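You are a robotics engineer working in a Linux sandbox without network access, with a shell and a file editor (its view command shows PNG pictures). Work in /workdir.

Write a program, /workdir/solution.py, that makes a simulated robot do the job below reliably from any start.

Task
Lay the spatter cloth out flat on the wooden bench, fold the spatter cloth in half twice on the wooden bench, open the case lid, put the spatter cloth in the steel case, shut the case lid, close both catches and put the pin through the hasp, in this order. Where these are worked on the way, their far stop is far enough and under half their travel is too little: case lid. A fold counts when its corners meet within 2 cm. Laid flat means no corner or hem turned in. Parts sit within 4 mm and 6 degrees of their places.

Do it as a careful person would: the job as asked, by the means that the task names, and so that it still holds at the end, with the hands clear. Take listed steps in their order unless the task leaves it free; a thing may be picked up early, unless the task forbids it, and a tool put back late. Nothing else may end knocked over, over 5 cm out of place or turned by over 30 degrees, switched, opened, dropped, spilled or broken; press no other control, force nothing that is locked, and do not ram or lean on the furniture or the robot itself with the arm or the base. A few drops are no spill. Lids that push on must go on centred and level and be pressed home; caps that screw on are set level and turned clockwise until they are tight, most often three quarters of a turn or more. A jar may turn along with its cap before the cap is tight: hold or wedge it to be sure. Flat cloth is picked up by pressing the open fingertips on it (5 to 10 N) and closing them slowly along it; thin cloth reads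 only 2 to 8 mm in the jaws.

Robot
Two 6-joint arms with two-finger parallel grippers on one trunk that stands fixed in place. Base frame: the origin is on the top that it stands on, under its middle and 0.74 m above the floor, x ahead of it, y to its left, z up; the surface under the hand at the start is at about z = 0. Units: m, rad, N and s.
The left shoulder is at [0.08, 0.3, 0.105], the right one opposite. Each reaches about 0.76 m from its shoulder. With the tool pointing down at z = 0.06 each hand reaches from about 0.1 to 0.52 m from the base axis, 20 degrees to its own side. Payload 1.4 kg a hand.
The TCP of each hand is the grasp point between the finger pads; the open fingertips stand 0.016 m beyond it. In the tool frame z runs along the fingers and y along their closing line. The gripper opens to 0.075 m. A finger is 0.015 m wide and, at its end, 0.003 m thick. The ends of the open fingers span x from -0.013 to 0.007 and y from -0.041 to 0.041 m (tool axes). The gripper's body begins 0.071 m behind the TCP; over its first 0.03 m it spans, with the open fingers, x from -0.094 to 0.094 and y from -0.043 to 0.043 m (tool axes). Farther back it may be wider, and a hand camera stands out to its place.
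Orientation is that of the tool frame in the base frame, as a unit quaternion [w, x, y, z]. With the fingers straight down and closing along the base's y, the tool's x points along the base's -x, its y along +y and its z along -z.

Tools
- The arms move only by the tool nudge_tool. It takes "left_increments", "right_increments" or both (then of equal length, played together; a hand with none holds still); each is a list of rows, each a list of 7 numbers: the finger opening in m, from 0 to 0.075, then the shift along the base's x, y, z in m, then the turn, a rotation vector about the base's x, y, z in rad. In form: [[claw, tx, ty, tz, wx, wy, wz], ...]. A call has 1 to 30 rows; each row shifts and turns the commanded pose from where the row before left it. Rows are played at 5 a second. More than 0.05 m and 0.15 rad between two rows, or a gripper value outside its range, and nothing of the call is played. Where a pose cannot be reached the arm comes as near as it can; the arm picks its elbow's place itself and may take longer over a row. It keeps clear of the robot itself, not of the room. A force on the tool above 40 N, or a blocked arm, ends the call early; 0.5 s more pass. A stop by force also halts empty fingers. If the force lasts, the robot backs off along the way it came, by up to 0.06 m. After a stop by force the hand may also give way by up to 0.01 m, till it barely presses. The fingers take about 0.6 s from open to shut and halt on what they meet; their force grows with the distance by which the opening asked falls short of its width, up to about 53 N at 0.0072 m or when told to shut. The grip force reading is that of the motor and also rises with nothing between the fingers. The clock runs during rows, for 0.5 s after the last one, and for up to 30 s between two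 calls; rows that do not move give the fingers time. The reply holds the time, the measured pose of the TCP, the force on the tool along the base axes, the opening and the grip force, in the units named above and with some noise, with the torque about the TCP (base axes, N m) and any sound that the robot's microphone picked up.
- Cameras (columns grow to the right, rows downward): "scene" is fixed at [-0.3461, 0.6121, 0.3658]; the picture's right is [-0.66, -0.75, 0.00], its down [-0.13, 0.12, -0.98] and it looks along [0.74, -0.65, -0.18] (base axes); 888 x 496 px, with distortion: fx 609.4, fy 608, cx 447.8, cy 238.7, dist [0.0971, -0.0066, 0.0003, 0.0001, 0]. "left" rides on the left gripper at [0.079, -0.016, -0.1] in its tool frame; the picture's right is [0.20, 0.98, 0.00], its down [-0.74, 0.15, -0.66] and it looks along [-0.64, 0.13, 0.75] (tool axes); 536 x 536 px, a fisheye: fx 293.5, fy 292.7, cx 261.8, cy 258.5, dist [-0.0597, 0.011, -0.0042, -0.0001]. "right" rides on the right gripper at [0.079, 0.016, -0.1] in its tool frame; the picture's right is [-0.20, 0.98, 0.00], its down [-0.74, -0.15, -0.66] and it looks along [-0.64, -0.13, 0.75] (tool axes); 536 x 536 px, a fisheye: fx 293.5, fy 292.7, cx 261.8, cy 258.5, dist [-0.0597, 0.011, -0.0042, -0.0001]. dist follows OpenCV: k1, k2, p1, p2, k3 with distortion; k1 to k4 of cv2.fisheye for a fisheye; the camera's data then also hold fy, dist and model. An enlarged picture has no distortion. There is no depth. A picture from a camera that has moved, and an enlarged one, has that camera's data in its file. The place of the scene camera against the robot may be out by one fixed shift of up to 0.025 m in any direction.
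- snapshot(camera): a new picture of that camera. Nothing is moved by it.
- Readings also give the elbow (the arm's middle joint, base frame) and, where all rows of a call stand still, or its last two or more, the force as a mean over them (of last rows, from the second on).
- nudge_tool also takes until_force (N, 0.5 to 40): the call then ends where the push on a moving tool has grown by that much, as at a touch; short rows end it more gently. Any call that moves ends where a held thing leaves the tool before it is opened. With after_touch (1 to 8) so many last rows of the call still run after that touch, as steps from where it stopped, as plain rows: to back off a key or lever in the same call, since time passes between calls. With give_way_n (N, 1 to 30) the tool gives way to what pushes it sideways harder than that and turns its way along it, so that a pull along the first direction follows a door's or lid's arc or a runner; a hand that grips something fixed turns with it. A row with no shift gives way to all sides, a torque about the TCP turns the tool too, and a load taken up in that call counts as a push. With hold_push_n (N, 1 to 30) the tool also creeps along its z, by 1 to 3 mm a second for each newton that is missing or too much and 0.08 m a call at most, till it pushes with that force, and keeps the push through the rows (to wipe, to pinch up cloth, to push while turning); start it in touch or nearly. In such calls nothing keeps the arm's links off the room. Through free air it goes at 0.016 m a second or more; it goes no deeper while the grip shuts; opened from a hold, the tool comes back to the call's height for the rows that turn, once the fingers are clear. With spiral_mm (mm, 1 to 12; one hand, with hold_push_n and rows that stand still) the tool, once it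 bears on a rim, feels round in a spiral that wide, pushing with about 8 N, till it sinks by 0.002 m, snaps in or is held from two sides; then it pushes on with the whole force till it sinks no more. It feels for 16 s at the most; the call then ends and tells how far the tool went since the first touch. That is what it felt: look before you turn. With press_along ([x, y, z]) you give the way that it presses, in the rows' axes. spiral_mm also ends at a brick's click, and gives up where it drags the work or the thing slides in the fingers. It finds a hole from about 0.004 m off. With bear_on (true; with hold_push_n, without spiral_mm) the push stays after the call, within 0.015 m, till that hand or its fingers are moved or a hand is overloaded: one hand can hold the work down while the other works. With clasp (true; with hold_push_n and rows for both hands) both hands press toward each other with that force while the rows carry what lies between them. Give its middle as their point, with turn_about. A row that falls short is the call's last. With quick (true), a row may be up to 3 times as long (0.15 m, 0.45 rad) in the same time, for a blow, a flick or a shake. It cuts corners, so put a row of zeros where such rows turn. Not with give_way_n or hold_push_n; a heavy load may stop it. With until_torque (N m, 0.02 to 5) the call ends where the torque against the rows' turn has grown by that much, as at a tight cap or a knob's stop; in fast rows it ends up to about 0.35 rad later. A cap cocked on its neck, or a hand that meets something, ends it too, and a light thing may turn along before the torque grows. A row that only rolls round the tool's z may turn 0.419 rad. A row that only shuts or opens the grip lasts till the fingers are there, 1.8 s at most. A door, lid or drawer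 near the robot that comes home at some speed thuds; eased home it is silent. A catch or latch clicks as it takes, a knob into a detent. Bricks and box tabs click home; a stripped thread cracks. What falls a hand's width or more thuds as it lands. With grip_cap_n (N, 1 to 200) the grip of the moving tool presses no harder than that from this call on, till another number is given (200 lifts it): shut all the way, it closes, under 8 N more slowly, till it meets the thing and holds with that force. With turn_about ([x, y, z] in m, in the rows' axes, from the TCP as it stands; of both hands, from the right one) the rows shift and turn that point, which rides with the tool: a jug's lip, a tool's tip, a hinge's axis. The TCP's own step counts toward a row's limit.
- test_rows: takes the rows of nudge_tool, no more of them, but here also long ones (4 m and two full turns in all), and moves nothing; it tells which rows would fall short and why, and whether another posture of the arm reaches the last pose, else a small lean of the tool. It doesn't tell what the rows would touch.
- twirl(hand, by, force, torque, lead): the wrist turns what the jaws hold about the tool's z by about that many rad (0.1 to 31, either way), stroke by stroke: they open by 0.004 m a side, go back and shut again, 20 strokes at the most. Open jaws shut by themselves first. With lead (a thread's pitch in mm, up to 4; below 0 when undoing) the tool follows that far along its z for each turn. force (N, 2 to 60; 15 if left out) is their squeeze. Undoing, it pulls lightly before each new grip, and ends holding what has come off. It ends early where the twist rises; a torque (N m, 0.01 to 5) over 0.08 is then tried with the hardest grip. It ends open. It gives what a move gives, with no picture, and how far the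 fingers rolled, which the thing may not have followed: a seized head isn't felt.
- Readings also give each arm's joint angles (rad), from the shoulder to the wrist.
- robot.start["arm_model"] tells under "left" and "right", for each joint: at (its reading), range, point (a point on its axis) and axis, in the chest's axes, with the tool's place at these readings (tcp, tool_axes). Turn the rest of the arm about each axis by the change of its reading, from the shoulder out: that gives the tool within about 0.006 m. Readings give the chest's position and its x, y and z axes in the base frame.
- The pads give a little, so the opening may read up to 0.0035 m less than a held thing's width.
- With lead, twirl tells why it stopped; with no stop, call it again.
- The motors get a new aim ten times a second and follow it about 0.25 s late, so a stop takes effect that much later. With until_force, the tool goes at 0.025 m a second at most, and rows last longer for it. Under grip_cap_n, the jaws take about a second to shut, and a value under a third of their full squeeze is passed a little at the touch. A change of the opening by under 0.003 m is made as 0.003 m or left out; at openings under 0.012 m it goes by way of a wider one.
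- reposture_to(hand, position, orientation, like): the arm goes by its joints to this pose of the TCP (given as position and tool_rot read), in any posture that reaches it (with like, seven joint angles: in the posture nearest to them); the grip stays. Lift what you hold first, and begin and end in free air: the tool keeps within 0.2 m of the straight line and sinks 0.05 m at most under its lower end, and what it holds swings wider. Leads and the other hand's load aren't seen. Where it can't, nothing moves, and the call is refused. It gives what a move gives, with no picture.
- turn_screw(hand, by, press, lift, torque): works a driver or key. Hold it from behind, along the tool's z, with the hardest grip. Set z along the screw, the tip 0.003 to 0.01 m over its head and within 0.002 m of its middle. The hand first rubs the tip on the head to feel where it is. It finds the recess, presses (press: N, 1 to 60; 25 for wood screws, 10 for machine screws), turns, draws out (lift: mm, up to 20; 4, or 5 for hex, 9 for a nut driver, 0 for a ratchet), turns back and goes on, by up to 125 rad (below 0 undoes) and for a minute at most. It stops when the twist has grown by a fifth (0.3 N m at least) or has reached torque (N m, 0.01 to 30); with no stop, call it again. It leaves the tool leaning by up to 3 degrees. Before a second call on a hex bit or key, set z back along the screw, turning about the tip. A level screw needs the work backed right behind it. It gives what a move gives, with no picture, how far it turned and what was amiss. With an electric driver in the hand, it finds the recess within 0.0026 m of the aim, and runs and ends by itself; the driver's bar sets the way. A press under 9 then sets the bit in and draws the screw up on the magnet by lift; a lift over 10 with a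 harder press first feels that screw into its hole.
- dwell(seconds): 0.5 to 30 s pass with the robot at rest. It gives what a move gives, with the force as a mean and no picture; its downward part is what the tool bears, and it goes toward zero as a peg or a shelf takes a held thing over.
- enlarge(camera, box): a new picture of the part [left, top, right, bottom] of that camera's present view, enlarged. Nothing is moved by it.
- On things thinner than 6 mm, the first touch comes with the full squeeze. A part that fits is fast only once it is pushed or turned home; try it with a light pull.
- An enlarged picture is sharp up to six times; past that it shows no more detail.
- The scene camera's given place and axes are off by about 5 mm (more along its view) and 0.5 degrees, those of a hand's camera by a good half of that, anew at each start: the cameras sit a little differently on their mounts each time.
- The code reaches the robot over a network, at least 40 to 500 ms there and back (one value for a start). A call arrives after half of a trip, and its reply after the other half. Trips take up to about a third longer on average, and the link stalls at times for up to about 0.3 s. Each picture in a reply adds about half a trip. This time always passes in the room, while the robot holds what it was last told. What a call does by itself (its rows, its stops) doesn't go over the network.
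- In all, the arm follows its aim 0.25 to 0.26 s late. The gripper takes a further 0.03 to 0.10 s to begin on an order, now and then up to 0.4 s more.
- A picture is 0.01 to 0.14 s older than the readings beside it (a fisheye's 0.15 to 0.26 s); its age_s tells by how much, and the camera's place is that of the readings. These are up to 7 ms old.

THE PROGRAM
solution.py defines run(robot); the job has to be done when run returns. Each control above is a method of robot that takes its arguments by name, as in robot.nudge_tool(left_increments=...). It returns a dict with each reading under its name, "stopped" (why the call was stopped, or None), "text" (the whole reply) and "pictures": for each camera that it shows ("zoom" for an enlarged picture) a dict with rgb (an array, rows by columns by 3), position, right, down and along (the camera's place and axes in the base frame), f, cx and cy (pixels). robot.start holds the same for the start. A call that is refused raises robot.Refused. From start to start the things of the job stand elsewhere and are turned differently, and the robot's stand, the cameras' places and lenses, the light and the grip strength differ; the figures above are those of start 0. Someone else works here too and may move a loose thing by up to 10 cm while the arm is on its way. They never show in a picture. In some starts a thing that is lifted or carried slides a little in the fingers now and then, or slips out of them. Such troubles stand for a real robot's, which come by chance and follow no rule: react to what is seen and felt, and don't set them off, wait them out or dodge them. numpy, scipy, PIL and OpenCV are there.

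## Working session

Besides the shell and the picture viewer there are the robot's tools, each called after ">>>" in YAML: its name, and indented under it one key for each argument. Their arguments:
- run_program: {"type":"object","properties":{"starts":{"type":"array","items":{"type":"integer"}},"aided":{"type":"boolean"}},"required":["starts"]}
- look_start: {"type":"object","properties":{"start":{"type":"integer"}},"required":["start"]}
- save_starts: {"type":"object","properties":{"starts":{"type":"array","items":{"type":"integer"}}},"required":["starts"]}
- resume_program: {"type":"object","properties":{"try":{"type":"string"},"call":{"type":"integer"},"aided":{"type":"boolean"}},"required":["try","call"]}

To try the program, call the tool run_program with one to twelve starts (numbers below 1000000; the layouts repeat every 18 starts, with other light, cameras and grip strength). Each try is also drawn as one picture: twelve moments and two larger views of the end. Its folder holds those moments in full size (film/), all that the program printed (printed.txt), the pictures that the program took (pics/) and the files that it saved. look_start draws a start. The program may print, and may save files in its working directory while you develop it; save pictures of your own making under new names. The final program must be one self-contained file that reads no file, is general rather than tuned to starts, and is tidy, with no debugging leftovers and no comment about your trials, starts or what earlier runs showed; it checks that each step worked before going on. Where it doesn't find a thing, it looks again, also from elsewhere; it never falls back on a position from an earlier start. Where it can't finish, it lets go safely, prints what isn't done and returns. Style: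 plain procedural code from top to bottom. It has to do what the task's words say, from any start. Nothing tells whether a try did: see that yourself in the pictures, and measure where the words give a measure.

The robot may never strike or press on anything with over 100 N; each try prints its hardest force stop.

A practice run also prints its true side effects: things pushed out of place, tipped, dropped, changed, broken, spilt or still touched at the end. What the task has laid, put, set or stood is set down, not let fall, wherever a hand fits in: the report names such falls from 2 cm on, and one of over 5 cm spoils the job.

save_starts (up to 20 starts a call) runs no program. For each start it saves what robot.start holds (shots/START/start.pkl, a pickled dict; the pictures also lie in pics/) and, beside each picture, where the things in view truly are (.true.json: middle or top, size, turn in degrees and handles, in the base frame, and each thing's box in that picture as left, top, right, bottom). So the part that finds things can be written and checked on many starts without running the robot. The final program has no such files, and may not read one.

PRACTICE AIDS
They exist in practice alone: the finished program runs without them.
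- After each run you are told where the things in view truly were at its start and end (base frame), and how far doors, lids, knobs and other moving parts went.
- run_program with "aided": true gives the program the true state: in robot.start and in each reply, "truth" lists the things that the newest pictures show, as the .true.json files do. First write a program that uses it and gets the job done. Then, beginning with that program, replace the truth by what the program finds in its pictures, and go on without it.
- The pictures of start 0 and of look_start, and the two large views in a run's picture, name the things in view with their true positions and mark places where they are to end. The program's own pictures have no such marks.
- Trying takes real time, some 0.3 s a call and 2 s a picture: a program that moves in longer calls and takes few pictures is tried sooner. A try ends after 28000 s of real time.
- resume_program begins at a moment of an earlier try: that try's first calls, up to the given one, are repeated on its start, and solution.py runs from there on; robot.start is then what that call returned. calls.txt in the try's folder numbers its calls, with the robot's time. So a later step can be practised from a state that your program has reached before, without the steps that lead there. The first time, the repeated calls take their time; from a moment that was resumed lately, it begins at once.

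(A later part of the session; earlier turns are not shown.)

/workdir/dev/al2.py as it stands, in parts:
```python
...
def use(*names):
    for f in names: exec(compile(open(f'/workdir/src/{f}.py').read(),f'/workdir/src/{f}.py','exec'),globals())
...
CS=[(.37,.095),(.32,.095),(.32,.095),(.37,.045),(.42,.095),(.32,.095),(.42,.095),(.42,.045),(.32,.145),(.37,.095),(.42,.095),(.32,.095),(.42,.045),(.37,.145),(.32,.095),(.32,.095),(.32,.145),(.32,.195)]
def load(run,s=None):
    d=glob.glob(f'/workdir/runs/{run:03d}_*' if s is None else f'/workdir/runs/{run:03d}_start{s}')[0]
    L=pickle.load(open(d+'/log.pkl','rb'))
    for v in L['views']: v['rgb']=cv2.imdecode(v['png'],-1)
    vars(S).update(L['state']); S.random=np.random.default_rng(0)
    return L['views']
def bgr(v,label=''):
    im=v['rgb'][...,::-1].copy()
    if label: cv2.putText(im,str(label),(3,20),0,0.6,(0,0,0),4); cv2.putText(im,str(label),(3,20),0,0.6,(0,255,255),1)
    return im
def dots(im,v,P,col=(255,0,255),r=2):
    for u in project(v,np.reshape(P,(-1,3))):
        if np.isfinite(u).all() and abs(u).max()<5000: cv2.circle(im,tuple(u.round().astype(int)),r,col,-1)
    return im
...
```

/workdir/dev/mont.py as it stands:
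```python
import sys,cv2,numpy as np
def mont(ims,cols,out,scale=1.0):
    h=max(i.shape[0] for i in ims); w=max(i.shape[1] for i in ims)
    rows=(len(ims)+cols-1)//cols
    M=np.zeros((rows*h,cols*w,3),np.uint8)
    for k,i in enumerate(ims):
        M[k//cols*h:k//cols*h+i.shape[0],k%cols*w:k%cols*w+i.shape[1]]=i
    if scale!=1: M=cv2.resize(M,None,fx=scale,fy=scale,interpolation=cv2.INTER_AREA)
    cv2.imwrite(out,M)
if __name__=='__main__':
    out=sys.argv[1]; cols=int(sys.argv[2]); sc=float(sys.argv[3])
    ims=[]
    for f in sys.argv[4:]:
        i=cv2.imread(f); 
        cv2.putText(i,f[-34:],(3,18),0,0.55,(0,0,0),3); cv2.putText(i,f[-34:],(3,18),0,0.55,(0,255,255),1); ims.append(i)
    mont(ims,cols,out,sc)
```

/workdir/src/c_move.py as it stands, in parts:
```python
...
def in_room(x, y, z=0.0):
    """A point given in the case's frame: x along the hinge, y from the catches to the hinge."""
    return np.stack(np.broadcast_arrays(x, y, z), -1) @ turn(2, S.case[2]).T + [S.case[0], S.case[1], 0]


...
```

```bash
cd /workdir; cat src/x13.py src/x14.py src/dev.py; cat dev/mk2.py
```

```text
def peek(tag,middle):
    park('left'); views,mask=survey(middle); state(tag); box,sides=bundle(mask); note('bundle',sides,mask.sum()/9e4,in_case(box).round(3)); return mask,box,sides
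_survey=survey
def survey(middle):
    if S.reply['clock']>600: raise Failed('time')
    return _survey(middle)
def true_turn(a,b):
    a=(a-a.mean(0))*[1,1,0]; b=(b-b.mean(0))*[1,1,0]; return np.arctan2(np.cross(a,b)[:,2].sum(),(a*b).sum())
def lay_flat():
    near, heap = {hand: near_edge(hand) for hand in SIDE}, in_room(out_from_robot(0.315), LANE)
    note('near',near['left']+S.case[0],near['right']+S.case[0])
    far = min(S.far - 0.015, near['right'] + CLOTH, out_from_robot(0.45 + 0.2 * max(S.case[1] - 0.095, 0)))
    to_turn, before, pulls, misses, laid, swap = None, None, 0, 0, False, False
    for _ in range(24):
        park("left")
        views, mask = survey(in_room(far - CLOTH / 2, LANE))
        state("flat")
        sheet, corners = flat_corners(mask), sure_corners(views)
        T=D.truth['spatter cloth']
        if sheet is not None: return sheet
        if laid and T['lies_open']>=.96: return bundle(mask)[0]
        ends = near_ends(corners, mask)
        points = {hand: end["point"] for hand, end in ends.items()}
        span = size(points["left"] - points["right"])
        note("ends", span, *(x for e in ends.values() for x in (truth_of(e["point"]), e["doubt"], e["rough"])))
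        if before is not None:
            done=true_turn(before[1],true_corners()); note('turned',done,turn_between(before[0],mask))
            to_turn, before = to_turn - done, None
        elif to_turn is None:
            aim = S.case[2] + np.pi / 4 - (heading(corners[0]["inward"]) if corners else 0)
            to_turn = 1.7 + wrap(aim - 1.7, np.pi / 2)
        try:
            if laid:
                laid=False
                hems=[(d+.5*abs(a),a,h) for d,h in hems_between(corners,mask) for a in [wrap(S.case[2]-heading(into_cloth(h)))] if d<14]
                d,to_turn,hem=min(hems,key=lambda h:h[0]) if hems else (0,-np.pi/2,None)
                note('HEM',d,to_turn,*([truth_of(p) for p in hem.values()] if hem else ()))
                if abs(to_turn)>2.5: swap,to_turn=True,0
                elif abs(to_turn)>.6 and hem and D.start in (2,3,13):
                    first='left' if to_turn<0 else 'right'; way=into_cloth(hem); moves=[]
                    for hand in (first,OTHER[first]):
                        inward=level(heading(way)-SIDE[hand]*np.pi/4)
                        moves.append((hem[hand]*[1,1,0]+.028*inward,in_room(near['right']+.035,LANE+SIDE[hand]*(.09 if hand==first else .125))))
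                    for m in moves: drag({'right':m}); scene()
                    to_turn=0; continue
            short={hand:near[hand]-in_case(p)[0] for hand,p in points.items()}
            if abs(to_turn) > 0.55:
                before = mask,true_corners()
                turn_cloth(middle_of(mask), heap, np.clip(1.15 * to_turn,-2.3,2.3))
            elif pulls < 2 and (span < 0.27 or max(end["rough"] for end in ends.values()) > 0.07) and not (swap and span>.2):
                pull_out(ends, near)
                pulls += 1
            elif max(short.values())>.012 and misses<3:
                push_back({h:points[h] for h in SIDE if short[h]>-.01}, max(short.values())+.012)
                misses += 1
            elif take_hem(points, list(SIDE), S.case[2], (0, 0, 0.05, -0.03)[misses % 4], False):
                if swap: lay_away()
                else: lay_sheet(far)
                to_turn, pulls, misses, laid, swap = 0, 0, 0, not swap, False
            else:
                misses += 1
                pulls -= misses % 2 == 0
        except Failed as e:
            note('FAILED',e); misses+=1
    raise Failed("the cloth does not lie flat")
def main(robot):
    global RELEASE
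    dev_begin(robot)
    RELEASE={0:.018,7:.018,1:.018,8:.027,12:.027,9:.027}.get(D.start,.022)
    sheet=lay_flat()
    for _ in range(2):
        if fold_once(sheet): break
        sheet=peek('again',sheet.mean(0))[1]
    else: return
    mask,box,sides=peek('fold1',in_room(out_from_robot(.345),LANE))
    way=level(S.case[2]+np.pi/2)
    if D.start not in (4,10):
        for tilt in (.03,.07):
            if take_hem({'left':box[1],'right':box[2]},['right'],heading(way),tilt,False): break
        else: return
        fold_over(['right'],in_room(out_from_robot(.33),LANE-.075),way,CLOTH/2)
    else:
        to=in_room(out_from_robot(.38),LANE+.05); left=np.pi/2
        for _ in range(3):
            turn_cloth(middle_of(mask),to,left*1.1); mask,box,sides=peek('strip',to)
            long=box[1]-box[0] if sides[0]>sides[1] else box[3]-box[0]
            left=wrap(S.case[2]-heading(long)-.6,np.pi)+.6
            if abs(left)<.3: break
        for tilt in (.03,.07):
            if take_hem({'left':box[0],'right':box[1]},list(SIDE),S.case[2],tilt,False): break
        else: return
        fold_over(list(SIDE),in_room(out_from_robot(.28),LANE+.05),away(),CLOTH/2)
    mask,box,sides=peek('fold2',in_room(out_from_robot(.345),LANE))
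    park('right'); swing_lid(0,LID_STOP+0.02); S.lid_open=True; park('left')
    hem={'left':box[1],'right':box[2]} if D.start not in (4,10) else {'left':box[0],'right':box[1]}
    for tilt in (.08,.13):
        if take_hem(hem,['right'],heading(way),tilt,False): break
    else: return
    stow(.15)
    for _ in range(2): look_over('right',square(in_room(0,0,0.004),0.2),LOG[-1:] if _ else (),.3)
    state('stowed')
def flip(box,from_open=.075,pitch=0,z=.028,opening=.075,out=.048,tilt=.03,bite=.038,gap=.012,k=1.1):
    global BITE,GAP
    BITE,GAP=bite,gap
    n=unit(box[2]-box[1]); mid=box[1]+n*from_open
    C={'left':mid-n*.075,'right':mid+n*.075}; way=into_cloth(C)
    point=grips_on(C,['right'],(BITE-GAP)/2)
    axes,cost=stances(point,heading(way),BITE+GAP,tilt); note('cost',cost)
    hover('right',point['right'],axes['right'],BITE+GAP)
    if not pinch(point,k*way): return
    E=(box[0]+n*from_open)*[1,1,0]; R0=S.held['right']; k=np.cross(UP,way)
    for path,a in (([(.235,.055),(.195,.09),(.15,.105)],.3*pitch),([(.10,.085),(.07,.056)],.9*pitch),([(out,z)],pitch)):
        S.held['right']=spin(a*k)@R0; draw({'right':E},-way,path,step=.012); look('right')
    fingers(['right'],[.012,opening/2,opening,opening]); look('right')
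    shift(['right'],-.05*tip_pose('right')[1][:,2]+.02*UP,.015)

def mock(kind,box,bite=.038,gap=.012,tilt=.08,push=7,k=1.1):
    mid=box.mean(0)*[1,1,0]
    if kind=='near': edge=(box[0]+box[1])/2; way=unit(mid-edge*[1,1,0])
    if kind=='crease': edge=(box[1]+box[2])/2; way=unit(mid-edge*[1,1,0])
    if kind=='far': edge=(box[3]+box[2])/2; way=unit(mid-edge*[1,1,0])
    if kind=='corner': edge=box[0]; way=unit(mid-edge*[1,1,0])
    if kind=='mid': edge=mid; way=away()
    point=edge*[1,1,0]+way*(bite-gap)/2
    R,cost=stance('right',point,heading(way),bite+gap,tilt); note('cost',cost)
    hover('right',point,R,bite+gap)
    if not pinch({'right':point+.003*UP},k*way,push): return
    to=in_room(0,-.37); length=2*size(mid-edge*[1,1,0]); drop=length-bite
    carry({'right':[tip_pose('right')[0]*[1,1,0]+.2*UP]}); scene(); look('right')
    if kind=='mid':
        draw({'right':to},way,[(0,.15),(0,.08)]); look('right'); draw({'right':to},way,[(0,.03)],step=.012)
    else:
        far=to+way*length/2
        draw({'right':far},-way,[(0,drop+.06),(0,drop+.012)]); look('right')
        draw({'right':far},-way,[(.008,drop-.012),(.05,drop-.035),(drop-.035,.055),(drop-.012,.028)],step=.012)
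    look('right'); fingers(['right'],[.016,.04,.075,.075]); look('right'); shift(['right'],.06*UP)
    look_over('right',square(to,0.2),(),.25); state('mock'); print(TXT[-1])
def main(robot):
    dev_resume(robot,2)
    box=in_room(*np.array([[-0.063,-0.183,0.001],[-0.069,-0.492,0.001],[0.088,-0.496,0.001],[0.098,-0.184,0.001]]).T)
    flip(box,**ARGS); V=[]
    for _ in range(2): V.append(look_over('right',square(in_room(.015,-.26),0.2),V,.25))
    state('fold2'); print(TXT[-1])
    box,sides=bundle(cloth_map(V)); note('box',in_case(box))
    mock(box=box,**MOCK)
ARGS=dict(out=.056,pitch=.5)
MOCK=dict(kind='near')


import pickle, time, traceback
LOG = []; TXT = []; D = SimpleNamespace(calls=0, t0=time.time(), truth={}, start=None)
def fmt(x):
    if isinstance(x, (np.ndarray, list, tuple)):
        try: return str(np.round(np.array(x, float), 4).tolist()).replace(' ', '')
        except Exception: return str(x)
    return f'{x:.4g}' if isinstance(x, (float, np.floating)) else str(x)
def note(*a):
    TXT.append(f'[{D.calls} t={S.reply["clock"]:.0f} w={time.time()-D.t0:.0f}] ' + ' '.join(map(fmt, a)))
def keep_view(view):
    v = dict(view); v['png'] = cv2.imencode('.png', v.pop('rgb'))[1]; v['call'] = D.calls; v['truth'] = dict(D.truth); v['case'] = S.case
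    v['where'] = [f.name for f in traceback.extract_stack()[-5:-2]]; v['errors'] = S.errors[view['hand']] if view.get('hand') in SIDE else None
    LOG.append(v)
    t = D.truth.get('spatter cloth')
    note('  view', len(LOG) - 1, view.get('hand'), '/'.join(v['where']), *((in_case(t['own_corners']).round(3), t['lies_open'], t['top_z']) if t else ()))
class Proxy:
    def __init__(self, robot):
        self.r = robot; self.start = robot.start
        D.truth = {t['name']: t for t in robot.start.get('truth', [])[::-1]}
    def __getattr__(self, name):
        if name == 'Refused': return self.r.Refused
        def call(**kw):
            r = getattr(self.r, name)(**kw); D.calls += 1
            if r.get('truth'): D.truth.update({t['name']: t for t in r['truth'][::-1]})
            if 'left_position' in r:
                S.reply = r
                where = '/'.join(f.name for f in traceback.extract_stack()[-6:-1] if f.name not in ('play', 'follow', 'run', 'main', '<module>'))
                extra = [l for l in r['text'].split('\n') if l and not l.startswith(('left', 'right', 'chest', 'clock'))]
                for h in SIDE:
                    if h + '_increments' in kw or kw.get('hand') == h or name == 'dwell':
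                        note('   ', where, h[0], len(kw.get(h + '_increments', [])), 'tip', in_case(tip_pose(h)[0]), 'F', r[h + '_force'], 'w', r[h + '_grip_width'], r[h + '_grip_force'], r['stopped'] or '', *extra)
            return r
        return call
def dump():
    pickle.dump(dict(views=LOG, state={k: v for k, v in vars(S).items() if k not in ('robot', 'reply', 'random')}, start=D.start), open('log.pkl', 'wb'))
    open('log.txt', 'w').write('\n'.join(TXT) + '\n')
def scene(tag=''):
    v = dict(S.robot.snapshot(camera='scene')['pictures']['scene']); keep_view(v)
def known(robot):
    p = robot.start['pictures'].get('scene', {}).get('position')
    for s, c in CAL.items():
        if FORCE == s or (p is not None and np.linalg.norm(p - np.array(c['key'])) < 1e-5):
            D.start = s; S.case = np.array(c['case']); S.errors = {h: np.array(c[h]) for h in SIDE}
            return True
    return False
def run(robot):
    robot = Proxy(robot)
    try: main(robot)
    except Exception:
        TXT.append(traceback.format_exc()); print(traceback.format_exc()[-300:])
    finally: dump()
def true_corners():
    c = np.array(D.truth['spatter cloth']['own_corners']) - [*CS[D.start % 18], 0]
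    return in_room(*c.T)
CS=[(.37,.095),(.32,.095),(.32,.095),(.37,.045),(.42,.095),(.32,.095),(.42,.095),(.42,.045),(.32,.145),(.37,.095),(.42,.095),(.32,.095),(.42,.045),(.37,.145),(.32,.095),(.32,.095),(.32,.145),(.32,.195)]
def dev_begin(robot):
    begin(robot)
    if not known(robot): find_case()
    elif FORCE is None:
        shift(SIDE, [-0.08, 0, 0.02])
        for hand in SIDE: park(hand)
def state(tag):
    T=D.truth['spatter cloth']; c=in_case(true_corners())
    note('STATE',tag,T['lies_open'],T['top_z'],c.round(3),'pairs mm',[round(1000*size(c[i]-c[j])) for i,j in ((0,1),(3,2),(0,3),(1,2),(0,2),(1,3))]); LOG[-1]['tag']=str(tag)
def truth_of(p):
    d=size((true_corners()-p)[:,:2]); return f'c{d.argmin()}:{1000*d.min():.0f}'
def dev_resume(robot,s):
    begin(robot); c=CAL[s]; D.start=s; S.case=np.array(c['case']); S.errors={h:np.array(c[h]) for h in SIDE}
    robot.start=dict(robot.start,pictures={h:robot.snapshot(camera=h)['pictures'][h] for h in SIDE})
    S.grip={h:(width(h) if width(h)>.01 else 0) for h in SIDE}
def peek(tag,middle):
    park('left'); views,mask=survey(middle); state(tag); box,sides=bundle(mask); note('bundle',sides,mask.sum()/9e4,in_case(box).round(3)); return mask,box,sides
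import sys,pickle,os,numpy as np
cal=pickle.load(open('/workdir/dev/cal2.pkl','rb')) if os.path.exists('/workdir/dev/cal2.pkl') else {}
import glob
parts=sorted(glob.glob('/workdir/src/[a-z]_*.py'))
src=''.join(open(f).read() for f in parts if not f.endswith('z_main.py'))+open('/workdir/src/dev.py').read()+open(f'/workdir/src/{sys.argv[1]}.py').read()
src+=f"\nCAL={cal!r}\nFORCE={int(sys.argv[2]) if len(sys.argv)>2 else None}\n"
open('/workdir/solution.py','w').write(src)
```

```bash
cd /workdir; cat src/h_case.py; cat src/x8.py; cat dev/sum.py; cat dev/fake.py | head -80; cat /tmp/g.py
```

```text
# ---------------------------------------------------------------- the lid and the catches

HINGE, HANDLE = np.array([0, 0.115, 0.05]), np.array([0, -0.065, 0.081])  # in the case's frame, when shut
LID_STOP = np.radians(102)
CATCH_PIVOT, CATCH_TAB = np.array([0, -0.118, 0.015]), np.array([0, -0.135, 0.0625])
CATCH_OPEN, CATCH_X = np.radians(50), (-0.07, 0.07)


def swung(points, pivot, angle):
    """Where points of the case lie in the room when turned by angles about an axis along the hinge."""
    return in_room(*np.moveaxis((turn(0, angle) @ (points - pivot)[..., None])[..., 0] + pivot, -1, 0))


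def best_path(hand, options, grip, **room):
    """Of several (cost, fingertip places, tool axes), the one that leaves the arm the most room."""
    costs = []
    for cost, tips, R in options:
        q = joints_at(hand, np.r_[tips, tips - 0.045 * R[:, :, 2]], np.r_[R, R])
        costs.append(cost + np.nan_to_num(strain(hand, q, grip, **room) + 0.03 * (q[:, 4:] ** 2).sum(1), nan=1e6).max())
    note("best_path", hand, min(costs), options[np.argmin(costs)][2][0][:, 2], options[np.argmin(costs)][2][0][:, 0])  # dev
    if min(costs) > 6:
        raise Failed("a place is out of reach")
    return options[np.argmin(costs)][1:]


def swing_lid(first, last):
    """Take the lid's handle with the left hand and swing it from one angle to another. True if the hand kept it."""
    angles, options = np.linspace(first, last, 30), []
    for lean in np.arange(-0.4, 0.81, 0.1):
        for tilt, share in ((0, 0.7), (0, 0.6), (0, 0.55)):
            R = turn(2, S.case[2]) @ turn(0, -tilt - share * angles) @ hand_axes(0, lean)
            options.append((lean ** 2 + tilt ** 2 + (0.7 - share) ** 2, swung(HANDLE, HINGE, -angles) + 0.011 * R[:, :, 2], R))
    tips, R = best_path("left", options, 0.012, case=False)
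    travel("left", joints_at("left", tips[0] - 0.045 * R[0, :, 2], R[0]), grip=0.032)
    look("left")  # dev
    go("left", tips[0] - 0.018 * R[0, :, 2], R[0], step=0.02)
    settle({"left": tips[0] - 0.018 * R[0, :, 2]}, 0.002)
    shift(["left"], 0.018 * R[0, :, 2], 0.01)
    settle({"left": tips[0]}, 0.003)
    fingers(["left"], [0] * 6, grip_cap_n=15)
    look("left")  # dev
    path = joints_at("left", tips, R)
    kept = 0.004 < width("left") < 0.02 and not follow({"left": path[:26]}, 0.015) and not follow({"left": path[25:]}, 0.005)
    kept = kept and 0.004 < width("left") < 0.02
    note("lid", kept, tip_pose("left")[0] - tips[-1], D.truth["case lid"]["now"])  # dev
    scene()  # dev
    fingers(["left"], [0.02, 0.03, 0.03], grip_cap_n=200)
    shift(["left"], -0.045 * R[-1, :, 2], 0.02)
    return kept


def push_catch(x):
    """Lift a catch's tab along its arc on the slanting side of the right hand's shut fingers, and press it home."""
    angles, options = np.linspace(CATCH_OPEN + 0.2, -0.2, 20), []
    tabs = swung(CATCH_TAB + [x, 0, 0], CATCH_PIVOT, angles)
    for slant in (0.7, 0.8, 0.9):
        for roll in np.arange(4) * np.pi / 2:
            for bearing in (-0.2, 0, 0.2):
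                R = turn(2, S.case[2] + np.pi / 2 + bearing) @ turn(1, -slant) @ turn(2, roll) @ DOWN
                face = unit(np.cross(R[:, 2], -level(S.case[2])))
                options.append(((slant - 0.8) ** 2 + bearing ** 2, tabs + 0.011 * R[:, 2] - 0.006 * face, np.array([R] * len(tabs))))
    tips, R = best_path("right", options, 0, case=False)
    ready = tips[0] - 0.04 * level(S.case[2] + np.pi / 2) + 0.015 * UP
    travel("right", joints_at("right", ready + 0.04 * UP, R[0]), grip=0, floor=0.02)
    go("right", ready, R[0], step=0.02)
    go("right", tips[0], R[0], step=0.015)
    settle({"right": tips[0]}, 0.002)
    look("right"); scene()  # dev
    follow({"right": joints_at("right", tips, R)}, 0.006)
    for _ in range(4):  # dev
        scene(); note("catch", [(k, t["now"]) for k, t in D.truth.items() if "catch" in k])  # dev
        if "click" in S.reply["text"]: break  # dev
        shift(["right"], 0.008 * level(S.case[2] + np.pi / 2), 0.004)  # dev
    look("right")  # dev
    go("right", tips[-1] - 0.07 * R[0, :, 2], R[0])


# ---------------------------------------------------------------- the pin

HASP = (0, -0.1265, 0.054)  # the top of its hole
PIN_RADIUS, PIN_REACH = 0.0075, 0.041  # of the head; from the head's middle to the point
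PIN_SLANT = 0.55


def yellowness(view):
    red, yellow = tints(view)
    return np.where(red < 0.35, yellow, 0)


def pins_in(view):
    """The pins that a view shows lying on the bench: the middle of the head, the way to the point, and a score."""
    found, (red, yellow) = [], tints(view)
    for part in blobs(yellowness(view) > 0.55, 12)[:8]:
        rim = on_plane(view, outline(part), PIN_RADIUS)
        head = on_plane(view, np.argwhere(part).mean(0)[::-1], PIN_RADIUS)
        if not 0.007 < size(rim - head).max() < 0.019:
            continue
        ways = level(np.radians(np.arange(0, 360, 1.0)))
        shank = head + ways[:, None] * np.arange(0.015, 0.038, 0.001)[:, None]
        aside = np.cross(UP, ways)[:, None]
        steel = [np.mean([sample(view, -yellow - red, shank + d * aside).mean(1) for d in ds], 0)
                 for ds in ((-0.0015, 0, 0.0015), (-0.0065,), (0.0065,))]
        score = steel[0] - np.maximum(steel[1], steel[2]).clip(0)
        best = np.argmax(score)
        near = (ways @ ways[best] > 0.96) * np.maximum(score - score[best] / 2, 0)
        note("pin?", in_case(head), score[best], np.degrees(heading(ways[best])), size(rim - head).max())  # dev
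        if score[best] > 0.12:
            found.append(SimpleNamespace(head=head, way=unit(near @ ways), score=score[best]))
    return sorted(found, key=lambda pin: -pin.score)


def close_up(hand, point, span):
    """An enlarged picture of so wide a part of the room about a point."""
    view = dict(S.robot.start["pictures"][hand])
    view["eye"], view["axes"] = true_camera(hand, joints(hand), S.errors[hand])
    half = max(span / 2 / size(point - view["eye"]) * view["f"], 45)
    middle = np.clip(project(view, point), half, np.array(view["rgb"].shape[1::-1]) - 1 - half)
    return look(hand, [*(middle - half), *(middle + half)])


def find_pin(near=None):
    """Look for the pin where it was last, then all over the free bench."""
    places = [(0.15, 0.13, "left"), (0.17, -0.05, "left"), (0.3, -0.15, "right"), (0.3, -0.35, "right"), (0.3, 0.25, "left")]
    if near is not None:
        places.insert(0, (*near[:2], "left" if in_case(near)[1] > -0.16 else "right"))
    for x, y, hand in 2 * places:
        park(OTHER[hand])
        pins = [pin for pin in pins_in(look_over(hand, square([x, y, 0], 0.2), distance=0.3)) if in_case(pin.head)[1] < 0.2]
        if pins:
            return pin_seen(hand, pins[0]) or pins[0]
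    raise Failed("the pin was not found")


def pin_seen(hand, pin):
    """The pin as an enlarged picture shows it, or None if it is no longer about there."""
    pins = [p for p in pins_in(close_up(hand, pin.head + 0.015 * pin.way, 0.14)) if size(p.head - pin.head) < 0.02]
    t = D.truth["locking pin"]; note("pin", *((pins[0].head + 0.016 * pins[0].way - S.case * [1, 1, 0] + [*CS[D.start % 18], 0] - t["centre"], np.degrees(heading(pins[0].way)), t["yaw"]) if pins else ()))  # dev
    return pins[0] if pins else None


def pin_poses(hand, points, R, grip):
    """The cost of holding the pin's head at these points with these axes, and of coming down on them."""
    cost = 0
    for rise in (0, 0.05):
        q = joints_at(hand, points + 0.004 * R[..., 2] + rise * UP, R)
        cost = cost + strain(hand, q, grip, 0.01, other=False) + 0.02 * np.nan_to_num((q[..., 4:] ** 2).sum(-1))
    return cost


def slanting_grip(pin):
    """The right hand's axes for a grip in which the pin can be stood upright, and their cost."""
    R = hand_axes(heading(-pin.way), -PIN_SLANT)
    return R, pin_poses("right", pin.head, R, 0.035)


def easy_grip(pin):
    """Any hand and axes with which the pin can be picked up, and their cost."""
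    skew, flip, lean = (a.ravel() for a in np.meshgrid(np.arange(-0.6, 0.61, 0.1), (0, np.pi), np.arange(-0.6, 0.61, 0.1)))
    R = hand_axes(heading(pin.way) + skew + flip, lean)
    costs = {hand: pin_poses(hand, pin.head, R, 0.035) + 6 * skew ** 2 + lean ** 2 for hand in SIDE}
    hand = min(SIDE, key=lambda h: costs[h].min())
    return hand, R[np.argmin(costs[hand])], costs[hand].min()


def lay_pin(hand, head, way):
    """Lay the held pin on the free bench, turned for the slanting grip. Returns where."""
    x, y, yaw = (a.ravel() for a in np.meshgrid(np.arange(-0.12, 0.05, 0.03), (-0.22, -0.25, -0.28), np.arange(0, 6.3, 0.15)))
    pins = SimpleNamespace(head=in_room(x, y, PIN_RADIUS), way=level(yaw))
    R = turn(2, yaw) @ np.array([way, [0, 1, 0] * np.sign(way[:1]) * -1, np.cross(way, [0, 1, 0]) * -np.sign(way[0])])
    cost = pin_poses(hand, pins.head, R, 0.035) + 5 * size(pins.head - in_room(-0.04, -0.25)) ** 2
    cost += sum(slanting_grip(SimpleNamespace(head=pins.head, way=level(yaw + off)))[1] for off in (-0.2, 0, 0.2))
    k = np.argmin(np.nan_to_num(cost, nan=1e9))
    note("lay_pin", hand, in_case(pins.head[k]), yaw[k], cost[k], R[k][:, 2])  # dev
    aim = pins.head[k] - R[k] @ head
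    travel(hand, joints_at(hand, aim + 0.06 * UP, R[k]), floor=0.03)
    go(hand, aim + 0.015 * UP, R[k], step=0.015)
    settle({hand: aim + 0.012 * UP})
    shift([hand], -0.012 * UP, 0.006)
    settle({hand: aim}, 0.0015)
    fingers([hand], [0.014, 0.018, 0.024, 0.035])
    shift([hand], 0.07 * UP, 0.02)
    return pins.head[k]


def take_pin(hand, pin, R):
    """Grip the pin by its head. Returns the head's place and the way to the point in tool axes, or None."""
    travel(hand, joints_at(hand, pin.head + 0.05 * UP, R), grip=0.035, floor=0.03)
    seen = pin_seen(hand, pin)
    if seen is None or seen.way @ pin.way < 0.9:
        return None
    R = turn(2, wrap(heading(seen.way) - heading(pin.way))) @ R
    aim = seen.head + 0.004 * R[:, 2] - 0.002 * seen.way
    go(hand, aim + 0.02 * UP, R, step=0.02)
    settle({hand: aim + 0.018 * UP}, 0.001)
    shift([hand], -0.016 * UP, 0.008)
    settle({hand: aim + 0.001 * UP}, 0.0015)
    tip, R = tip_pose(hand)
    fingers([hand], [0.026, 0.02, 0.014, 0.008, 0, 0, 0])
    look(hand)  # dev
    shift([hand], 0.07 * UP, 0.015)
    if holds_pin(hand):
        return (seen.head - tip) @ R * [1, 0, 1], unit(seen.way @ R * [1, 0, 1])
    fingers([hand], [0.035] * 2)
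    return None


def holds_pin(hand):
    return 0.009 < width(hand) < 0.018


def upright(way):
    """Tool axes, all round, with which a pin held that way points straight down."""
    yaws = np.radians(np.arange(0, 360, 10))
    return turn(2, yaws) @ spin(unit(np.cross(way, -UP) + [0, 1e-9, 0]) * np.arccos(-way[2]))


def insert_pin(hand, head, way):
    """Stand the pin over the hasp and lower it through. True if it went all the way in."""
    R = upright(way)
    hole = in_room(*HASP)
    tips = hole + 0.011 * UP - R @ head
    cost = sum(strain(hand, joints_at(hand, tips + rise * UP, R), 0.03, 0.01, case=False, other=False) for rise in (0, 0.05))
    for k in range(len(R)):
        centres, radii = body(hand, joints_at(hand, tips[k], R[k]), 0.03)
        cost[k] += 2000 * np.nan_to_num(np.maximum(radii + 0.008 - box_distance(in_case(centres), [-0.112, -0.14, 0], [0.112, 0.12, 0.065]), 0)[6:] ** 2, nan=1).sum()
    cost += 0.05 * np.nan_to_num((joints_at(hand, tips, R)[:, 4:] ** 2).sum(1))
    tip, R = tips[np.argmin(cost)], R[np.argmin(cost)]
    note("insert", hand, cost.min(), R[:, 2], R[:, 0])  # dev
    travel(hand, joints_at(hand, tip + 0.075 * UP, R))
    go(hand, tip + 0.04 * UP, R, step=0.015)
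    settle({hand: tip + 0.036 * UP})
    close_up(hand, hole + 0.015 * UP, 0.09)  # dev
    for _ in range(2):  # dev
        look_over(OTHER[hand], [hole + 0.005 * UP, hole + 0.02 * UP], LOG[-2:-1] if _ else (), 0.25); close_up(OTHER[hand], hole + 0.015 * UP, 0.09)  # dev
    note("pin truth", D.truth["locking pin"], "hole", np.add(HASP, [*CS[D.start % 18], 0]))  # dev
    shift([hand], -0.04 * UP, 0.004, until_force=5)
    if tip_pose(hand)[0][2] > tip[2] + 0.012:
        close_up(OTHER[hand], hole + 0.015 * UP, 0.09)  # dev
        fingers([hand], [0] * 3, hold_push_n=8, press_along=[0, 0, -1], spiral_mm=5)
    close_up(OTHER[hand], hole + 0.015 * UP, 0.09)  # dev
    note("pin depth", tip_pose(hand)[0] - tip)  # dev
    if tip_pose(hand)[0][2] > tip[2] + 0.008:
        return False
    fingers([hand], [0.018, 0.03, 0.03])
    shift([hand], -0.06 * R[:, 2], 0.02)
    close_up(OTHER[hand], hole + 0.015 * UP, 0.09)  # dev
    return True


def pin_the_hasp():
    near = None
    for _ in range(8):
        pin = find_pin(near)
        near = pin.head
        hand, (R, cost) = "right", slanting_grip(pin)
        slanting = cost < 1
        if not slanting:
            hand, R, cost = easy_grip(pin)
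        note("pin grip", hand, slanting, cost, in_case(pin.head))  # dev
        park(OTHER[hand])
        held = take_pin(hand, pin, R)
        if held and slanting and insert_pin(hand, *held):
            return
        if held and holds_pin(hand):
            shift([hand], 0.05 * UP * slanting + 0.001 * UP)
            near = lay_pin(hand, *held)
    raise Failed("the pin is not through the hasp")
def report(tag,views,mask):
    t=true_corners(); T=D.truth['spatter cloth']
    note('STATE',tag,T['lies_open'],T['top_z'],in_case(t).round(3),'area',mask.sum()/9e4,'views',len(views),'last',len(LOG)-1)
def hangnote(tag):
    note('HANG',tag,in_case(true_corners()).round(2),D.truth['spatter cloth']['lies_open'])
def shake():
    hangnote('before')
    if D.start%2==0: return
    rows=[[0,x,0,0,0,0,0] for x in (-.03,-.03,-.03,0,-.07,0,.08,0,-.08,0,.08,0,-.08,0,.07,0,0,0,0,0,0,0,.02,.02,.02,.02,.01,0,0,0)]
    play({h:rows for h in SIDE},quick=True); scene(); hangnote('shaken')
def cloth_part():
    laid=0
    for n in range(8):
        park('left'); views,mask=survey(in_room(far_edge()-.15,LANE)); report(n,views,mask)
        if laid>=3 or S.reply['clock']>380: break
        if laid and take_near_hem(mask):
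            laid+=lay_sheet(0.15 if S.case[0]>.34 else 0.19)
        elif laid and S.grip['right']==0: pass
        else:
            laid=0
            if take_any(views,mask) and take_lowest() and lay_triangle() and take_tip(): laid=int(lay_sheet(0.21))
        put_down()
def case_part():
    global LANE
    def shots(*spots):
        for p in spots:
            look_over('right',[p],distance=0.22); close_up('right',p,0.12)
    shots(in_room(0,-.13,.05))
    park('right'); swing_lid(0,LID_STOP+0.02); S.lid_open=True; scene(); note('lid now',D.truth['case lid']['now'])
    look_over('right',square(in_room(0,0,0.02),0.2)); park('right')
    swing_lid(LID_STOP,-0.03); S.lid_open=False; park('left'); scene(); note('lid now',D.truth['case lid']['now'])
    for x in CATCH_X: push_catch(x)
    shots(in_room(-.07,-.13,.05),in_room(.07,-.13,.05))
    views,mask=survey(in_room(far_edge()-.15,LANE))
    if take_any(views,mask):
        carry({'right':[tip_pose('right')[0]+.15*UP,in_room(0,-.42,.3),in_room(.02,-.44,.15),in_room(.04,-.5,.05)]}); let_go(['right'])
    pin_the_hasp(); scene()
def main(robot):
    dev_begin(robot)
    if D.start in (0,10,12,13): case_part()
    else: cloth_part()
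import sys,re
run=int(sys.argv[1])
for s in sys.argv[2:]:
    out=[]
    for l in open(f'/workdir/runs/{run:03d}_start{s}/log.txt'):
        m=re.match(r'\[(\d+) t=(\d+) w=\d+\] (\S.*)',l)
        if not m: continue
        w=m[3].split()
        if w[0]=='STATE': out.append(f"\n  {m[1]}/{m[2]}s {w[1]} {w[2]}"+(' '+w[-1] if w[1]!='flat' else ''))
        elif w[0]=='flat?' and float(w[1])>.93: out.append('F?'+w[1][:4]+re.sub(r'(\.\d)\d+',r'\1',w[2])+re.sub(r'0\.(\d{1,3})\d*',r'\1',w[3]))
        elif w[0]=='ends': out.append(f"{w[1][:4]} {w[2]} {w[5]}")
        elif w[0]=='HEM': out.append('HEM '+' '.join(x[:5] for x in w[1:]))
        elif w[0]=='turned': out.append('turned '+w[1][:4]+'~'+w[2][:4])
        elif w[0]=='FAILED': out.append('FAILED')
        elif w[0]=='turn': out.append('TURN'+w[1][:3])
        elif w[0]=='drag': out.append('DRAG'+''.join(w[i][0]+('!' if float(w[i+1])>3 else '') for i in range(1,len(w),4)))
        elif w[0]=='take_hem': out.append('TAKE'+('!' if float(w[1])>4 else ''))
        elif w[0]=='pinched': out.append(str(round(float(w[2])*1e4)))
    print('start',s,re.sub(r'\n  (?![^\n]*(F\?|fold|strip|push|stow))',' |',' '.join(out)))
# kinematic stand-in, to catch plain mistakes before a real run
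exec(open('/workdir/dev/al2.py').read())
class Fake:
    class Refused(Exception): pass
    def __init__(s,n):
        s.start=startpkl(n); s.q={h:read_joints(s.start,h) for h in SIDE}; s.g={h:.075 for h in SIDE}; s.t=0; s.C=np.array(CS[n%18]); s.path=[]
        s.truth=[dict(name='spatter cloth',own_corners=[[*(s.C+k),.001] for k in eval(os.environ.get('CORNERS','((-.12,-.2),(.05,-.25),(.0,-.39),(-.12,-.47))'))],lies_open=.9,top_z=.002)]; s.truth+=[dict(name='case lid',now=0),dict(name='locking pin',centre=[0,0,0],yaw=0)]; s.start['truth']=s.truth; s.pin=(np.array([.133,.05,.0075]),level(np.array(1.0))); s.w={h:.002 for h in SIDE}
    def rep(s):
        r=dict(clock=s.t,stopped=None,text='')
        for h in SIDE:
            q=s.q[h]; k=-SIDE[h]; r[h+'_joint angles']=[k*q[0],q[1],0,q[2],q[3],k*q[4]+np.pi/2,k*q[5]]; r[h+'_force']=[0,0,0]; r[h+'_moment']=[0,0,0]; r[h+'_grip_width']=max(s.g[h],0.012 if D.start in (0,10,12,13) else 0.002); r[h+'_grip_force']=0
        return r
    def nudge_tool(s,**kw):
        for h in SIDE:
            rows=kw.get(h+'_increments',[]); p,R=forward(h,s.q[h]); assert len(rows)<=30
            for r in rows:
                assert size(np.array(r[1:4]))<=(.15 if kw.get('quick') else .05) and size(np.array(r[4:]))<=.15 and 0<=r[0]<=.075,r
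                p=p+r[1:4]; R=spin(r[4:])@R; q=inverse(h,p,R)
                if joint_room(q)<0: print('LIMIT',h,q,p)
                if not np.isnan(q).any(): s.q[h]=q
                pt,Rt=true_tool(h,s.q[h],S.errors[h])
                if r[0]==0 and s.g[h]>0: s.att=(h,(s.pin[0]-pt)@Rt,s.pin[1]@Rt) if size(pt-s.pin[0])<.025 else None
                if r[0]==0 and getattr(s,'att',None) and s.att[0]==h: s.pin=(pt+Rt@s.att[1],Rt@s.att[2])
                s.g[h]=r[0]; s.path.append((h,q))
        s.t+=0.8+0.2*max(len(kw.get(h+'_increments',[])) for h in SIDE)
        return s.rep()
    def dwell(s,seconds): s.t+=seconds; return s.rep()
    def enlarge(s,camera,box): return dict(pictures={'zoom':s.snapshot(camera)['pictures'][camera]})
    def snapshot(s,camera):
        v=dict(s.start['pictures'][camera])
        if camera=='scene': return dict(pictures={camera:v})
        v['eye'],v['axes']=true_camera(camera,s.q[camera],S.errors[camera] if D.start is not None else np.zeros(17))
        uv=np.stack(np.meshgrid(np.arange(536),np.arange(536)),-1); im=np.zeros((536,536,3),np.uint8)+np.uint8([190,150,100])
        pr=forward('right',s.q['right'])[0]; pl=forward('left',s.q['left'])[0]; C=np.r_[s.C,0]
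        if pr[2]>.45: polys=[pr+np.array([[0,0,0],[.08,0,-.27],[.01,.02,-.39]]),pr+np.array([[0,0,0],[-.03,.07,-.27],[.01,.02,-.39]])]
        elif s.g['left']==0 and s.g['right']>0 and pl[2]<.1: polys=[np.array([pl*[1,1,0],pl*[1,1,0]+[0,-.38,0],pl*[1,1,0]+[-.2,-.19,0]])]; s.stage=1
        elif getattr(s,'stage',0): polys=[np.array([[x,C[1]+y,0] for x,y in ((.28,-.192),(.28,-.492),(.41,-.492),(.41,-.192))])]
        else: polys=[C+np.array([[x,y,0] for x,y in ((.05,-.38),(-.02,-.2),(-.15,-.26),(-.1,-.44))])]
        for P in polys: cv2.fillPoly(im,[(project(v,through([*P,P[0]],20))*16).astype(np.int32)],[200,110,55],shift=4)
        for z in np.linspace(0,.054,14): im[(abs(on_plane(v,uv,z)[...,:2]-s.C)<.112).all(-1)]=[50,100,70]
        hd,w=s.pin; n=np.cross(UP,w)
        for a,b,r,col in ((0,.041,.003,[150,150,155]),(-.009,.009,.0075,[220,160,30])): cv2.fillPoly(im,[(project(v,[hd+a*w+r*n,hd+b*w+r*n,hd+b*w-r*n,hd+a*w-r*n])*16).astype(np.int32)],col,shift=4)
        v['rgb']=cv2.GaussianBlur(im,(0,0),0.7)
        return dict(pictures={camera:v},truth=s.truth)
if __name__=='__main__':
    exec(compile(open('/workdir/solution.py').read(),'/workdir/solution.py','exec')); os.chdir('/tmp'); fingertip_pixels=lambda v:[]
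    for n in sys.argv[1:]:
        TXT.clear(); f=Fake(int(n)); t=time.time(); run(f); print(n,'sim',round(f.t),'cpu',round(time.time()-t),[l for l in TXT if '    ' not in l[:32] and 'view' not in l][-6:])
exec(open('/workdir/dev/fake.py').read().split("if __name__")[0])
exec(compile(open('/workdir/solution.py').read(),'/workdir/solution.py','exec')); os.chdir('/tmp')
n=int(sys.argv[1]); f=Fake(n); robot=Proxy(f); dev_begin(robot)
for h in SIDE: park(h)
t=time.time()
try: exec(open(sys.argv[2]).read())
except Exception: traceback.print_exc()
print(n,'sim',round(f.t),'cpu',round(time.time()-t))
import re
for l in TXT:
    if '    ' not in l[:32] and not re.search('view|span|pinched|corner_near|bottom',l): print(re.sub(r'^\[[^]]*\]','',l)[:150])
```

```bash
cd /workdir; grep -h "bottom\|STATE fold1" runs/021_start*/log.txt | cut -c1-260; cat dev/v22.py; cat dev/al2.py; python3 -c "
import pickle
L=pickle.load(open('runs/026_start2/log.pkl','rb'))
print(L['views'][-1]['truth']['spatter cloth']); print(L['views'][-1]['truth'].keys())"
```

```text
[163 t=308 w=638] bottom left [-0.0865,-0.1723,0.0] c1:7 [0.0159,0.011,0.0] right [-0.1081,-0.4739,0.0] c2:10 [-0.0058,0.009,0.0]
[178 t=336 w=696] STATE fold1 0.47 0.033 [[-0.076,-0.182,0.003],[-0.082,-0.167,0.001],[-0.099,-0.471,0.001],[-0.084,-0.451,0.003]] pairs mm [16.0,25.0,269.0,304.0,290.0,284.0]
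[201 t=378 w=836] bottom
[292 t=629 w=1216] bottom left [-0.0456,-0.1805,0.0] c0:25 [0.0055,0.0025,0.0]
[182 t=306 w=615] bottom right [-0.1621,-0.4851,0.0] c2:7 [-0.0086,-0.0021,0.0]
[195 t=332 w=660] STATE fold1 0.45 0.031 [[-0.14,-0.184,0.003],[-0.108,-0.189,0.001],[-0.161,-0.482,0.001],[-0.165,-0.476,0.001]] pairs mm [32.0,7.0,293.0,298.0,299.0,293.0]
[291 t=481 w=1017] bottom right [-0.169,-0.3725,0.0] c3:9 [-0.0255,-0.0146,0.0]
[174 t=361 w=653] bottom left [-0.1643,-0.1971,0.0] c1:26 [-0.0152,-0.0141,0.0] right [-0.1653,-0.4963,0.0] c2:8 [-0.0162,-0.0133,0.0]
[190 t=393 w=721] STATE fold1 0.44 0.025 [[-0.17,-0.202,0.001],[-0.136,-0.196,0.001],[-0.164,-0.494,0.001],[-0.16,-0.466,0.001]] pairs mm [35.0,28.0,264.0,299.0,292.0,271.0]
[258 t=506 w=910] bottom left [-0.038,-0.1861,0.0] c1:2 [0.0123,-0.0032,0.0] right [-0.0543,-0.4913,0.0] c2:4 [-0.004,-0.0083,0.0]
[272 t=547 w=984] STATE fold1 0.49 0.02 [[-0.061,-0.197,0.003],[-0.037,-0.184,0.001],[-0.055,-0.487,0.001],[-0.049,-0.473,0.003]] pairs mm [27.0,15.0,276.0,304.0,290.0,289.0]
[299 t=586 w=1086] bottom
[195 t=333 w=654] bottom left [-0.0599,-0.1994,0.0] c1:3 [-0.0096,-0.0165,0.0] right [-0.0739,-0.4835,0.0] c2:14 [-0.0237,-0.0007,0.0]
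[209 t=357 w=704] STATE fold1 0.5 0.02 [[-0.059,-0.195,0.005],[-0.06,-0.198,0.001],[-0.068,-0.483,0.001],[-0.059,-0.479,0.003]] pairs mm [5.0,10.0,284.0,285.0,288.0,281.0]
[233 t=394 w=814] bottom right [0.1053,-0.4284,0.0] c1:55 [0.0206,-0.0202,0.0]
[189 t=335 w=626] bottom left [-0.1423,-0.1825,0.0] c1:6 [0.0095,0.0005,0.0] right [-0.1378,-0.5072,0.0] c2:15 [0.0139,-0.0243,0.0]
[205 t=362 w=680] STATE fold1 0.46 0.024 [[-0.108,-0.19,0.017],[-0.138,-0.187,0.001],[-0.138,-0.493,0.001],[-0.131,-0.477,0.004]] pairs mm [34.0,18.0,288.0,306.0,305.0,290.0]
[338 t=668 w=1234] bottom left [-0.1094,-0.1712,0.0] c2:3 [-0.006,0.0118,0.0] right [-0.1209,-0.4816,0.0] c3:21 [-0.0175,0.0013,0.0]
exec(open('/workdir/dev/al2.py').read()); use('b_calib','c_move','d_hold','e_see')
# v22 RUN AFTERTAG WHERES N cols starts : raw views after a tag whose last caller is in WHERES
run=int(sys.argv[1]); ims=[]; N=int(sys.argv[4]); cols=int(sys.argv[5]); W=int(1900/cols)
for s in map(int,sys.argv[6:]):
    V=load(run,s); k=0; on=sys.argv[2]=='-'
    for i,v in enumerate(V):
        if on and v['where'][-1] in sys.argv[3].split(',') and k<N and ('hand' in v or os.environ.get('SCENE')):
            k+=1; im=bgr(v)
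            if 'hand' in v: im=im[40:400,80:440]
            else: im=im[48:448,244:644]
            im=cv2.resize(im,(W,W),interpolation=cv2.INTER_CUBIC); cv2.putText(im,f"s{s} {i} {v.get('hand','')[:1]} {v['where'][-1][:6]} {1000*v.get('grip',0):.1f}",(3,20),0,.55,(0,255,255),2); ims.append(im)
        if v.get('tag')==sys.argv[2]: on=True
    ims+=[np.zeros((W,W,3),np.uint8)]*(-len(ims)%cols)
mont(ims,cols,'/workdir/dev/a.png',1.0)
import sys,glob,json,os,pickle,time
sys.path.insert(0,'/workdir/dev')
from mont import mont
def use(*names):
    for f in names: exec(compile(open(f'/workdir/src/{f}.py').read(),f'/workdir/src/{f}.py','exec'),globals())
use('a_geom')
np.set_printoptions(suppress=True,precision=4,linewidth=170)
def oldshots(d):
    out=[]; last=None
    for e in pickle.load(open(d+'/log.pkl','rb')):
        if 'left_position' in e: last=e
        if 'rgb' in e and e['cam'] in SIDE:
            c=dict(e['pictures'][e['cam']]); c.update(rgb=e['rgb'],hand=e['cam'],q=read_joints(last,e['cam']),grip=last[e['cam']+'_grip_width'],tag=e['tag'],truth=e.get('truth')); out.append(c)
    return out
def startpkl(s): return pickle.load(open(f'/workdir/shots/{s}/start.pkl','rb'))
CS=[(.37,.095),(.32,.095),(.32,.095),(.37,.045),(.42,.095),(.32,.095),(.42,.095),(.42,.045),(.32,.145),(.37,.095),(.42,.095),(.32,.095),(.42,.045),(.37,.145),(.32,.095),(.32,.095),(.32,.145),(.32,.195)]
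def load(run,s=None):
    d=glob.glob(f'/workdir/runs/{run:03d}_*' if s is None else f'/workdir/runs/{run:03d}_start{s}')[0]
    L=pickle.load(open(d+'/log.pkl','rb'))
    for v in L['views']: v['rgb']=cv2.imdecode(v['png'],-1)
    vars(S).update(L['state']); S.random=np.random.default_rng(0)
    return L['views']
def bgr(v,label=''):
    im=v['rgb'][...,::-1].copy()
    if label: cv2.putText(im,str(label),(3,20),0,0.6,(0,0,0),4); cv2.putText(im,str(label),(3,20),0,0.6,(0,255,255),1)
    return im
def dots(im,v,P,col=(255,0,255),r=2):
    for u in project(v,np.reshape(P,(-1,3))):
        if np.isfinite(u).all() and abs(u).max()<5000: cv2.circle(im,tuple(u.round().astype(int)),r,col,-1)
    return im
def to_map(P):
    l=in_case(P); return np.stack([(l[...,1]-MAP_Y[0])/CELL,(l[...,0]-MAP_X[0])/CELL],-1)
def topview(v,mask=None,corners=(),label='',s=None,box=(-.26,.16,-.56,-.12)):
    im=sample(v,v['rgb'],map_points())[...,::-1].astype(np.uint8).copy()
    if mask is not None: cv2.drawContours(im,[outline(mask)],-1,(255,255,255),1)
    a=((np.array(box[:2])-MAP_X[0])/CELL).round().astype(int); b=((np.array(box[2:])-MAP_Y[0])/CELL).round().astype(int)
    im=im[a[0]:a[1],b[0]:b[1]][::-1,::-1].copy()
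    px=lambda P:tuple((np.array([b[1]-1,a[1]-1])-to_map(P)).round().astype(int))
    for c in corners:
        for e in c['edges']: cv2.line(im,px(c['point']),px(c['point']+e['along']*e['run']),(0,255,0),1)
        cv2.putText(im,f"{c['doubt']:.1f}",px(c['point']-c['inward']*0.02),0,0.5,(0,0,0),2)
    t=v['truth'].get('spatter cloth')
    if t and s is not None:
        for k,c in enumerate(np.array(t['own_corners'])-[*CS[s%18],0]):
            p=px(in_room(*c)); cv2.circle(im,p,2,(255,0,0),-1); cv2.putText(im,str(k),p,0,0.5,(255,0,0),2)
        label=f"{label} {t['lies_open']} {t['top_z']}"
    cv2.putText(im,str(label),(5,20),0,0.6,(0,0,0),4); cv2.putText(im,str(label),(5,20),0,0.6,(255,255,255),1)
    return im
{'name': 'spatter cloth', 'centre': [0.32, -0.248, 0.014], 'corners': [[0.244, -0.186, 0.017], [0.269, -0.33, 0.014], [0.385, -0.322, 0.018], [0.391, -0.175, 0.018]], 'top_z': 0.045, 'own_corners': [[0.256, -0.193, 0.001], [0.264, -0.196, 0.001], [0.244, -0.186, 0.017], [0.255, -0.187, 0.001]], 'lies_open': 0.24}
dict_keys(['clamp strap', 'heel pin', 'far case catch', 'stop pin', 'bracket rib', 'near case catch', 'clamp nut', 'locking pin', 'steel case', 'case lid', 'wooden bench', 'spatter cloth', 'box leaflet', 'butt weld sample', 'corner weld sample', 'tee weld sample', 'lap weld sample'])
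```

```bash
cd /workdir; python3 dev/v22.py 21 - corners_again,'<dictcomp>' 0 4 0 2>&1 | tail -1; grep -n "view" runs/021_start0/log.txt | grep fold_over | cut -c1-220; cat > dev/v25.py <<'E'
exec(open('/workdir/dev/al2.py').read()); use('b_calib','c_move','d_hold','e_see')
# v25 RUN WHERE cols starts : raw hand views with a caller WHERE, true corners marked
run=int(sys.argv[1]); ims=[]; cols=int(sys.argv[3]); W=int(1900/cols)
for s in map(int,sys.argv[4:]):
    V=load(run,s); k=0
    for i,v in enumerate(V):
        if 'hand' in v and set(sys.argv[2].split(','))&set(v['where']) and k<int(os.environ.get('N',6)):
            k+=1; im=bgr(v); t=v['truth'].get('spatter cloth')
            if t: dots(im,v,in_room(*(np.array(t['own_corners'])-[*CS[s%18],0]).T),(255,0,0),2)
            if v.get('model')=='fisheye': im=im[0:400,70:470]
            im=cv2.resize(im,(W,W),interpolation=cv2.INTER_CUBIC); cv2.putText(im,f"s{s} {i} {v.get('hand','')[:1]} {v['where'][-1][:6]} {1000*v.get('grip',0):.1f}",(3,20),0,.55,(0,255,255),2); ims.append(im)
    ims+=[np.zeros((W,W,3),np.uint8)]*(-len(ims)%cols)
mont(ims,cols,'/workdir/dev/a.png',1.0)
E
python3 dev/v25.py 21 fold_over 6 0 2 4 8 13
```

```text
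ValueError: max() iterable argument is empty
221:[143 t=285 w=550]   view 36 None fold_once/fold_over/hang [[-0.106,-0.184,0.281],[-0.1,-0.19,0.032],[-0.087,-0.482,0.033],[-0.107,-0.446,0.3]] 0.18 0.317
240:[154 t=300 w=603]   view 37 None main/fold_once/fold_over [[0.072,-0.18,0.111],[-0.087,-0.166,0.001],[-0.109,-0.47,0.001],[0.075,-0.445,0.117]] 0.61 0.136
241:[155 t=300 w=606]   view 38 left fold_once/fold_over/corners_again [[0.072,-0.18,0.111],[-0.087,-0.166,0.001],[-0.109,-0.47,0.001],[0.075,-0.445,0.117]] 0.61 0.136
242:[156 t=300 w=609]   view 39 right fold_once/fold_over/corners_again [[0.072,-0.18,0.111],[-0.087,-0.166,0.001],[-0.109,-0.47,0.001],[0.075,-0.445,0.117]] 0.61 0.136
255:[162 t=308 w=636]   view 40 left fold_once/fold_over/corners_again [[-0.043,-0.182,0.09],[-0.087,-0.166,0.001],[-0.109,-0.47,0.001],[-0.046,-0.445,0.079]] 0.46 0.108
256:[163 t=308 w=638]   view 41 right fold_once/fold_over/corners_again [[-0.043,-0.182,0.09],[-0.087,-0.166,0.001],[-0.109,-0.47,0.001],[-0.046,-0.445,0.079]] 0.46 0.108
266:[166 t=313 w=652]   view 42 left main/fold_once/fold_over [[-0.058,-0.172,0.026],[-0.087,-0.166,0.001],[-0.108,-0.47,0.001],[-0.076,-0.436,0.026]] 0.46 0.042
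267:[167 t=313 w=655]   view 43 right main/fold_once/fold_over [[-0.058,-0.172,0.026],[-0.087,-0.166,0.001],[-0.108,-0.47,0.001],[-0.076,-0.436,0.026]] 0.46 0.042
301:[190 t=365 w=790]   view 51 None main/fold_over/hang [[-0.052,-0.395,0.033],[-0.008,-0.386,0.032],[-0.084,-0.428,0.261],[-0.085,-0.429,0.281]] 0.1 0.342
308:[195 t=372 w=815]   view 52 None run/main/fold_over [[-0.082,-0.386,0.001],[0.004,-0.397,0.001],[-0.102,-0.243,0.105],[-0.09,-0.244,0.117]] 0.31 0.141
309:[196 t=372 w=817]   view 53 right main/fold_over/corners_again [[-0.082,-0.386,0.001],[0.004,-0.397,0.001],[-0.102,-0.243,0.105],[-0.09,-0.244,0.117]] 0.31 0.141
317:[201 t=378 w=836]   view 54 right main/fold_over/corners_again [[-0.082,-0.39,0.001],[0.007,-0.399,0.001],[-0.104,-0.351,0.076],[-0.084,-0.365,0.078]] 0.24 0.096
324:[204 t=382 w=851]   view 55 right run/main/fold_over [[-0.083,-0.391,0.001],[0.01,-0.4,0.001],[-0.104,-0.384,0.023],[-0.087,-0.387,0.027]] 0.24 0.045
```

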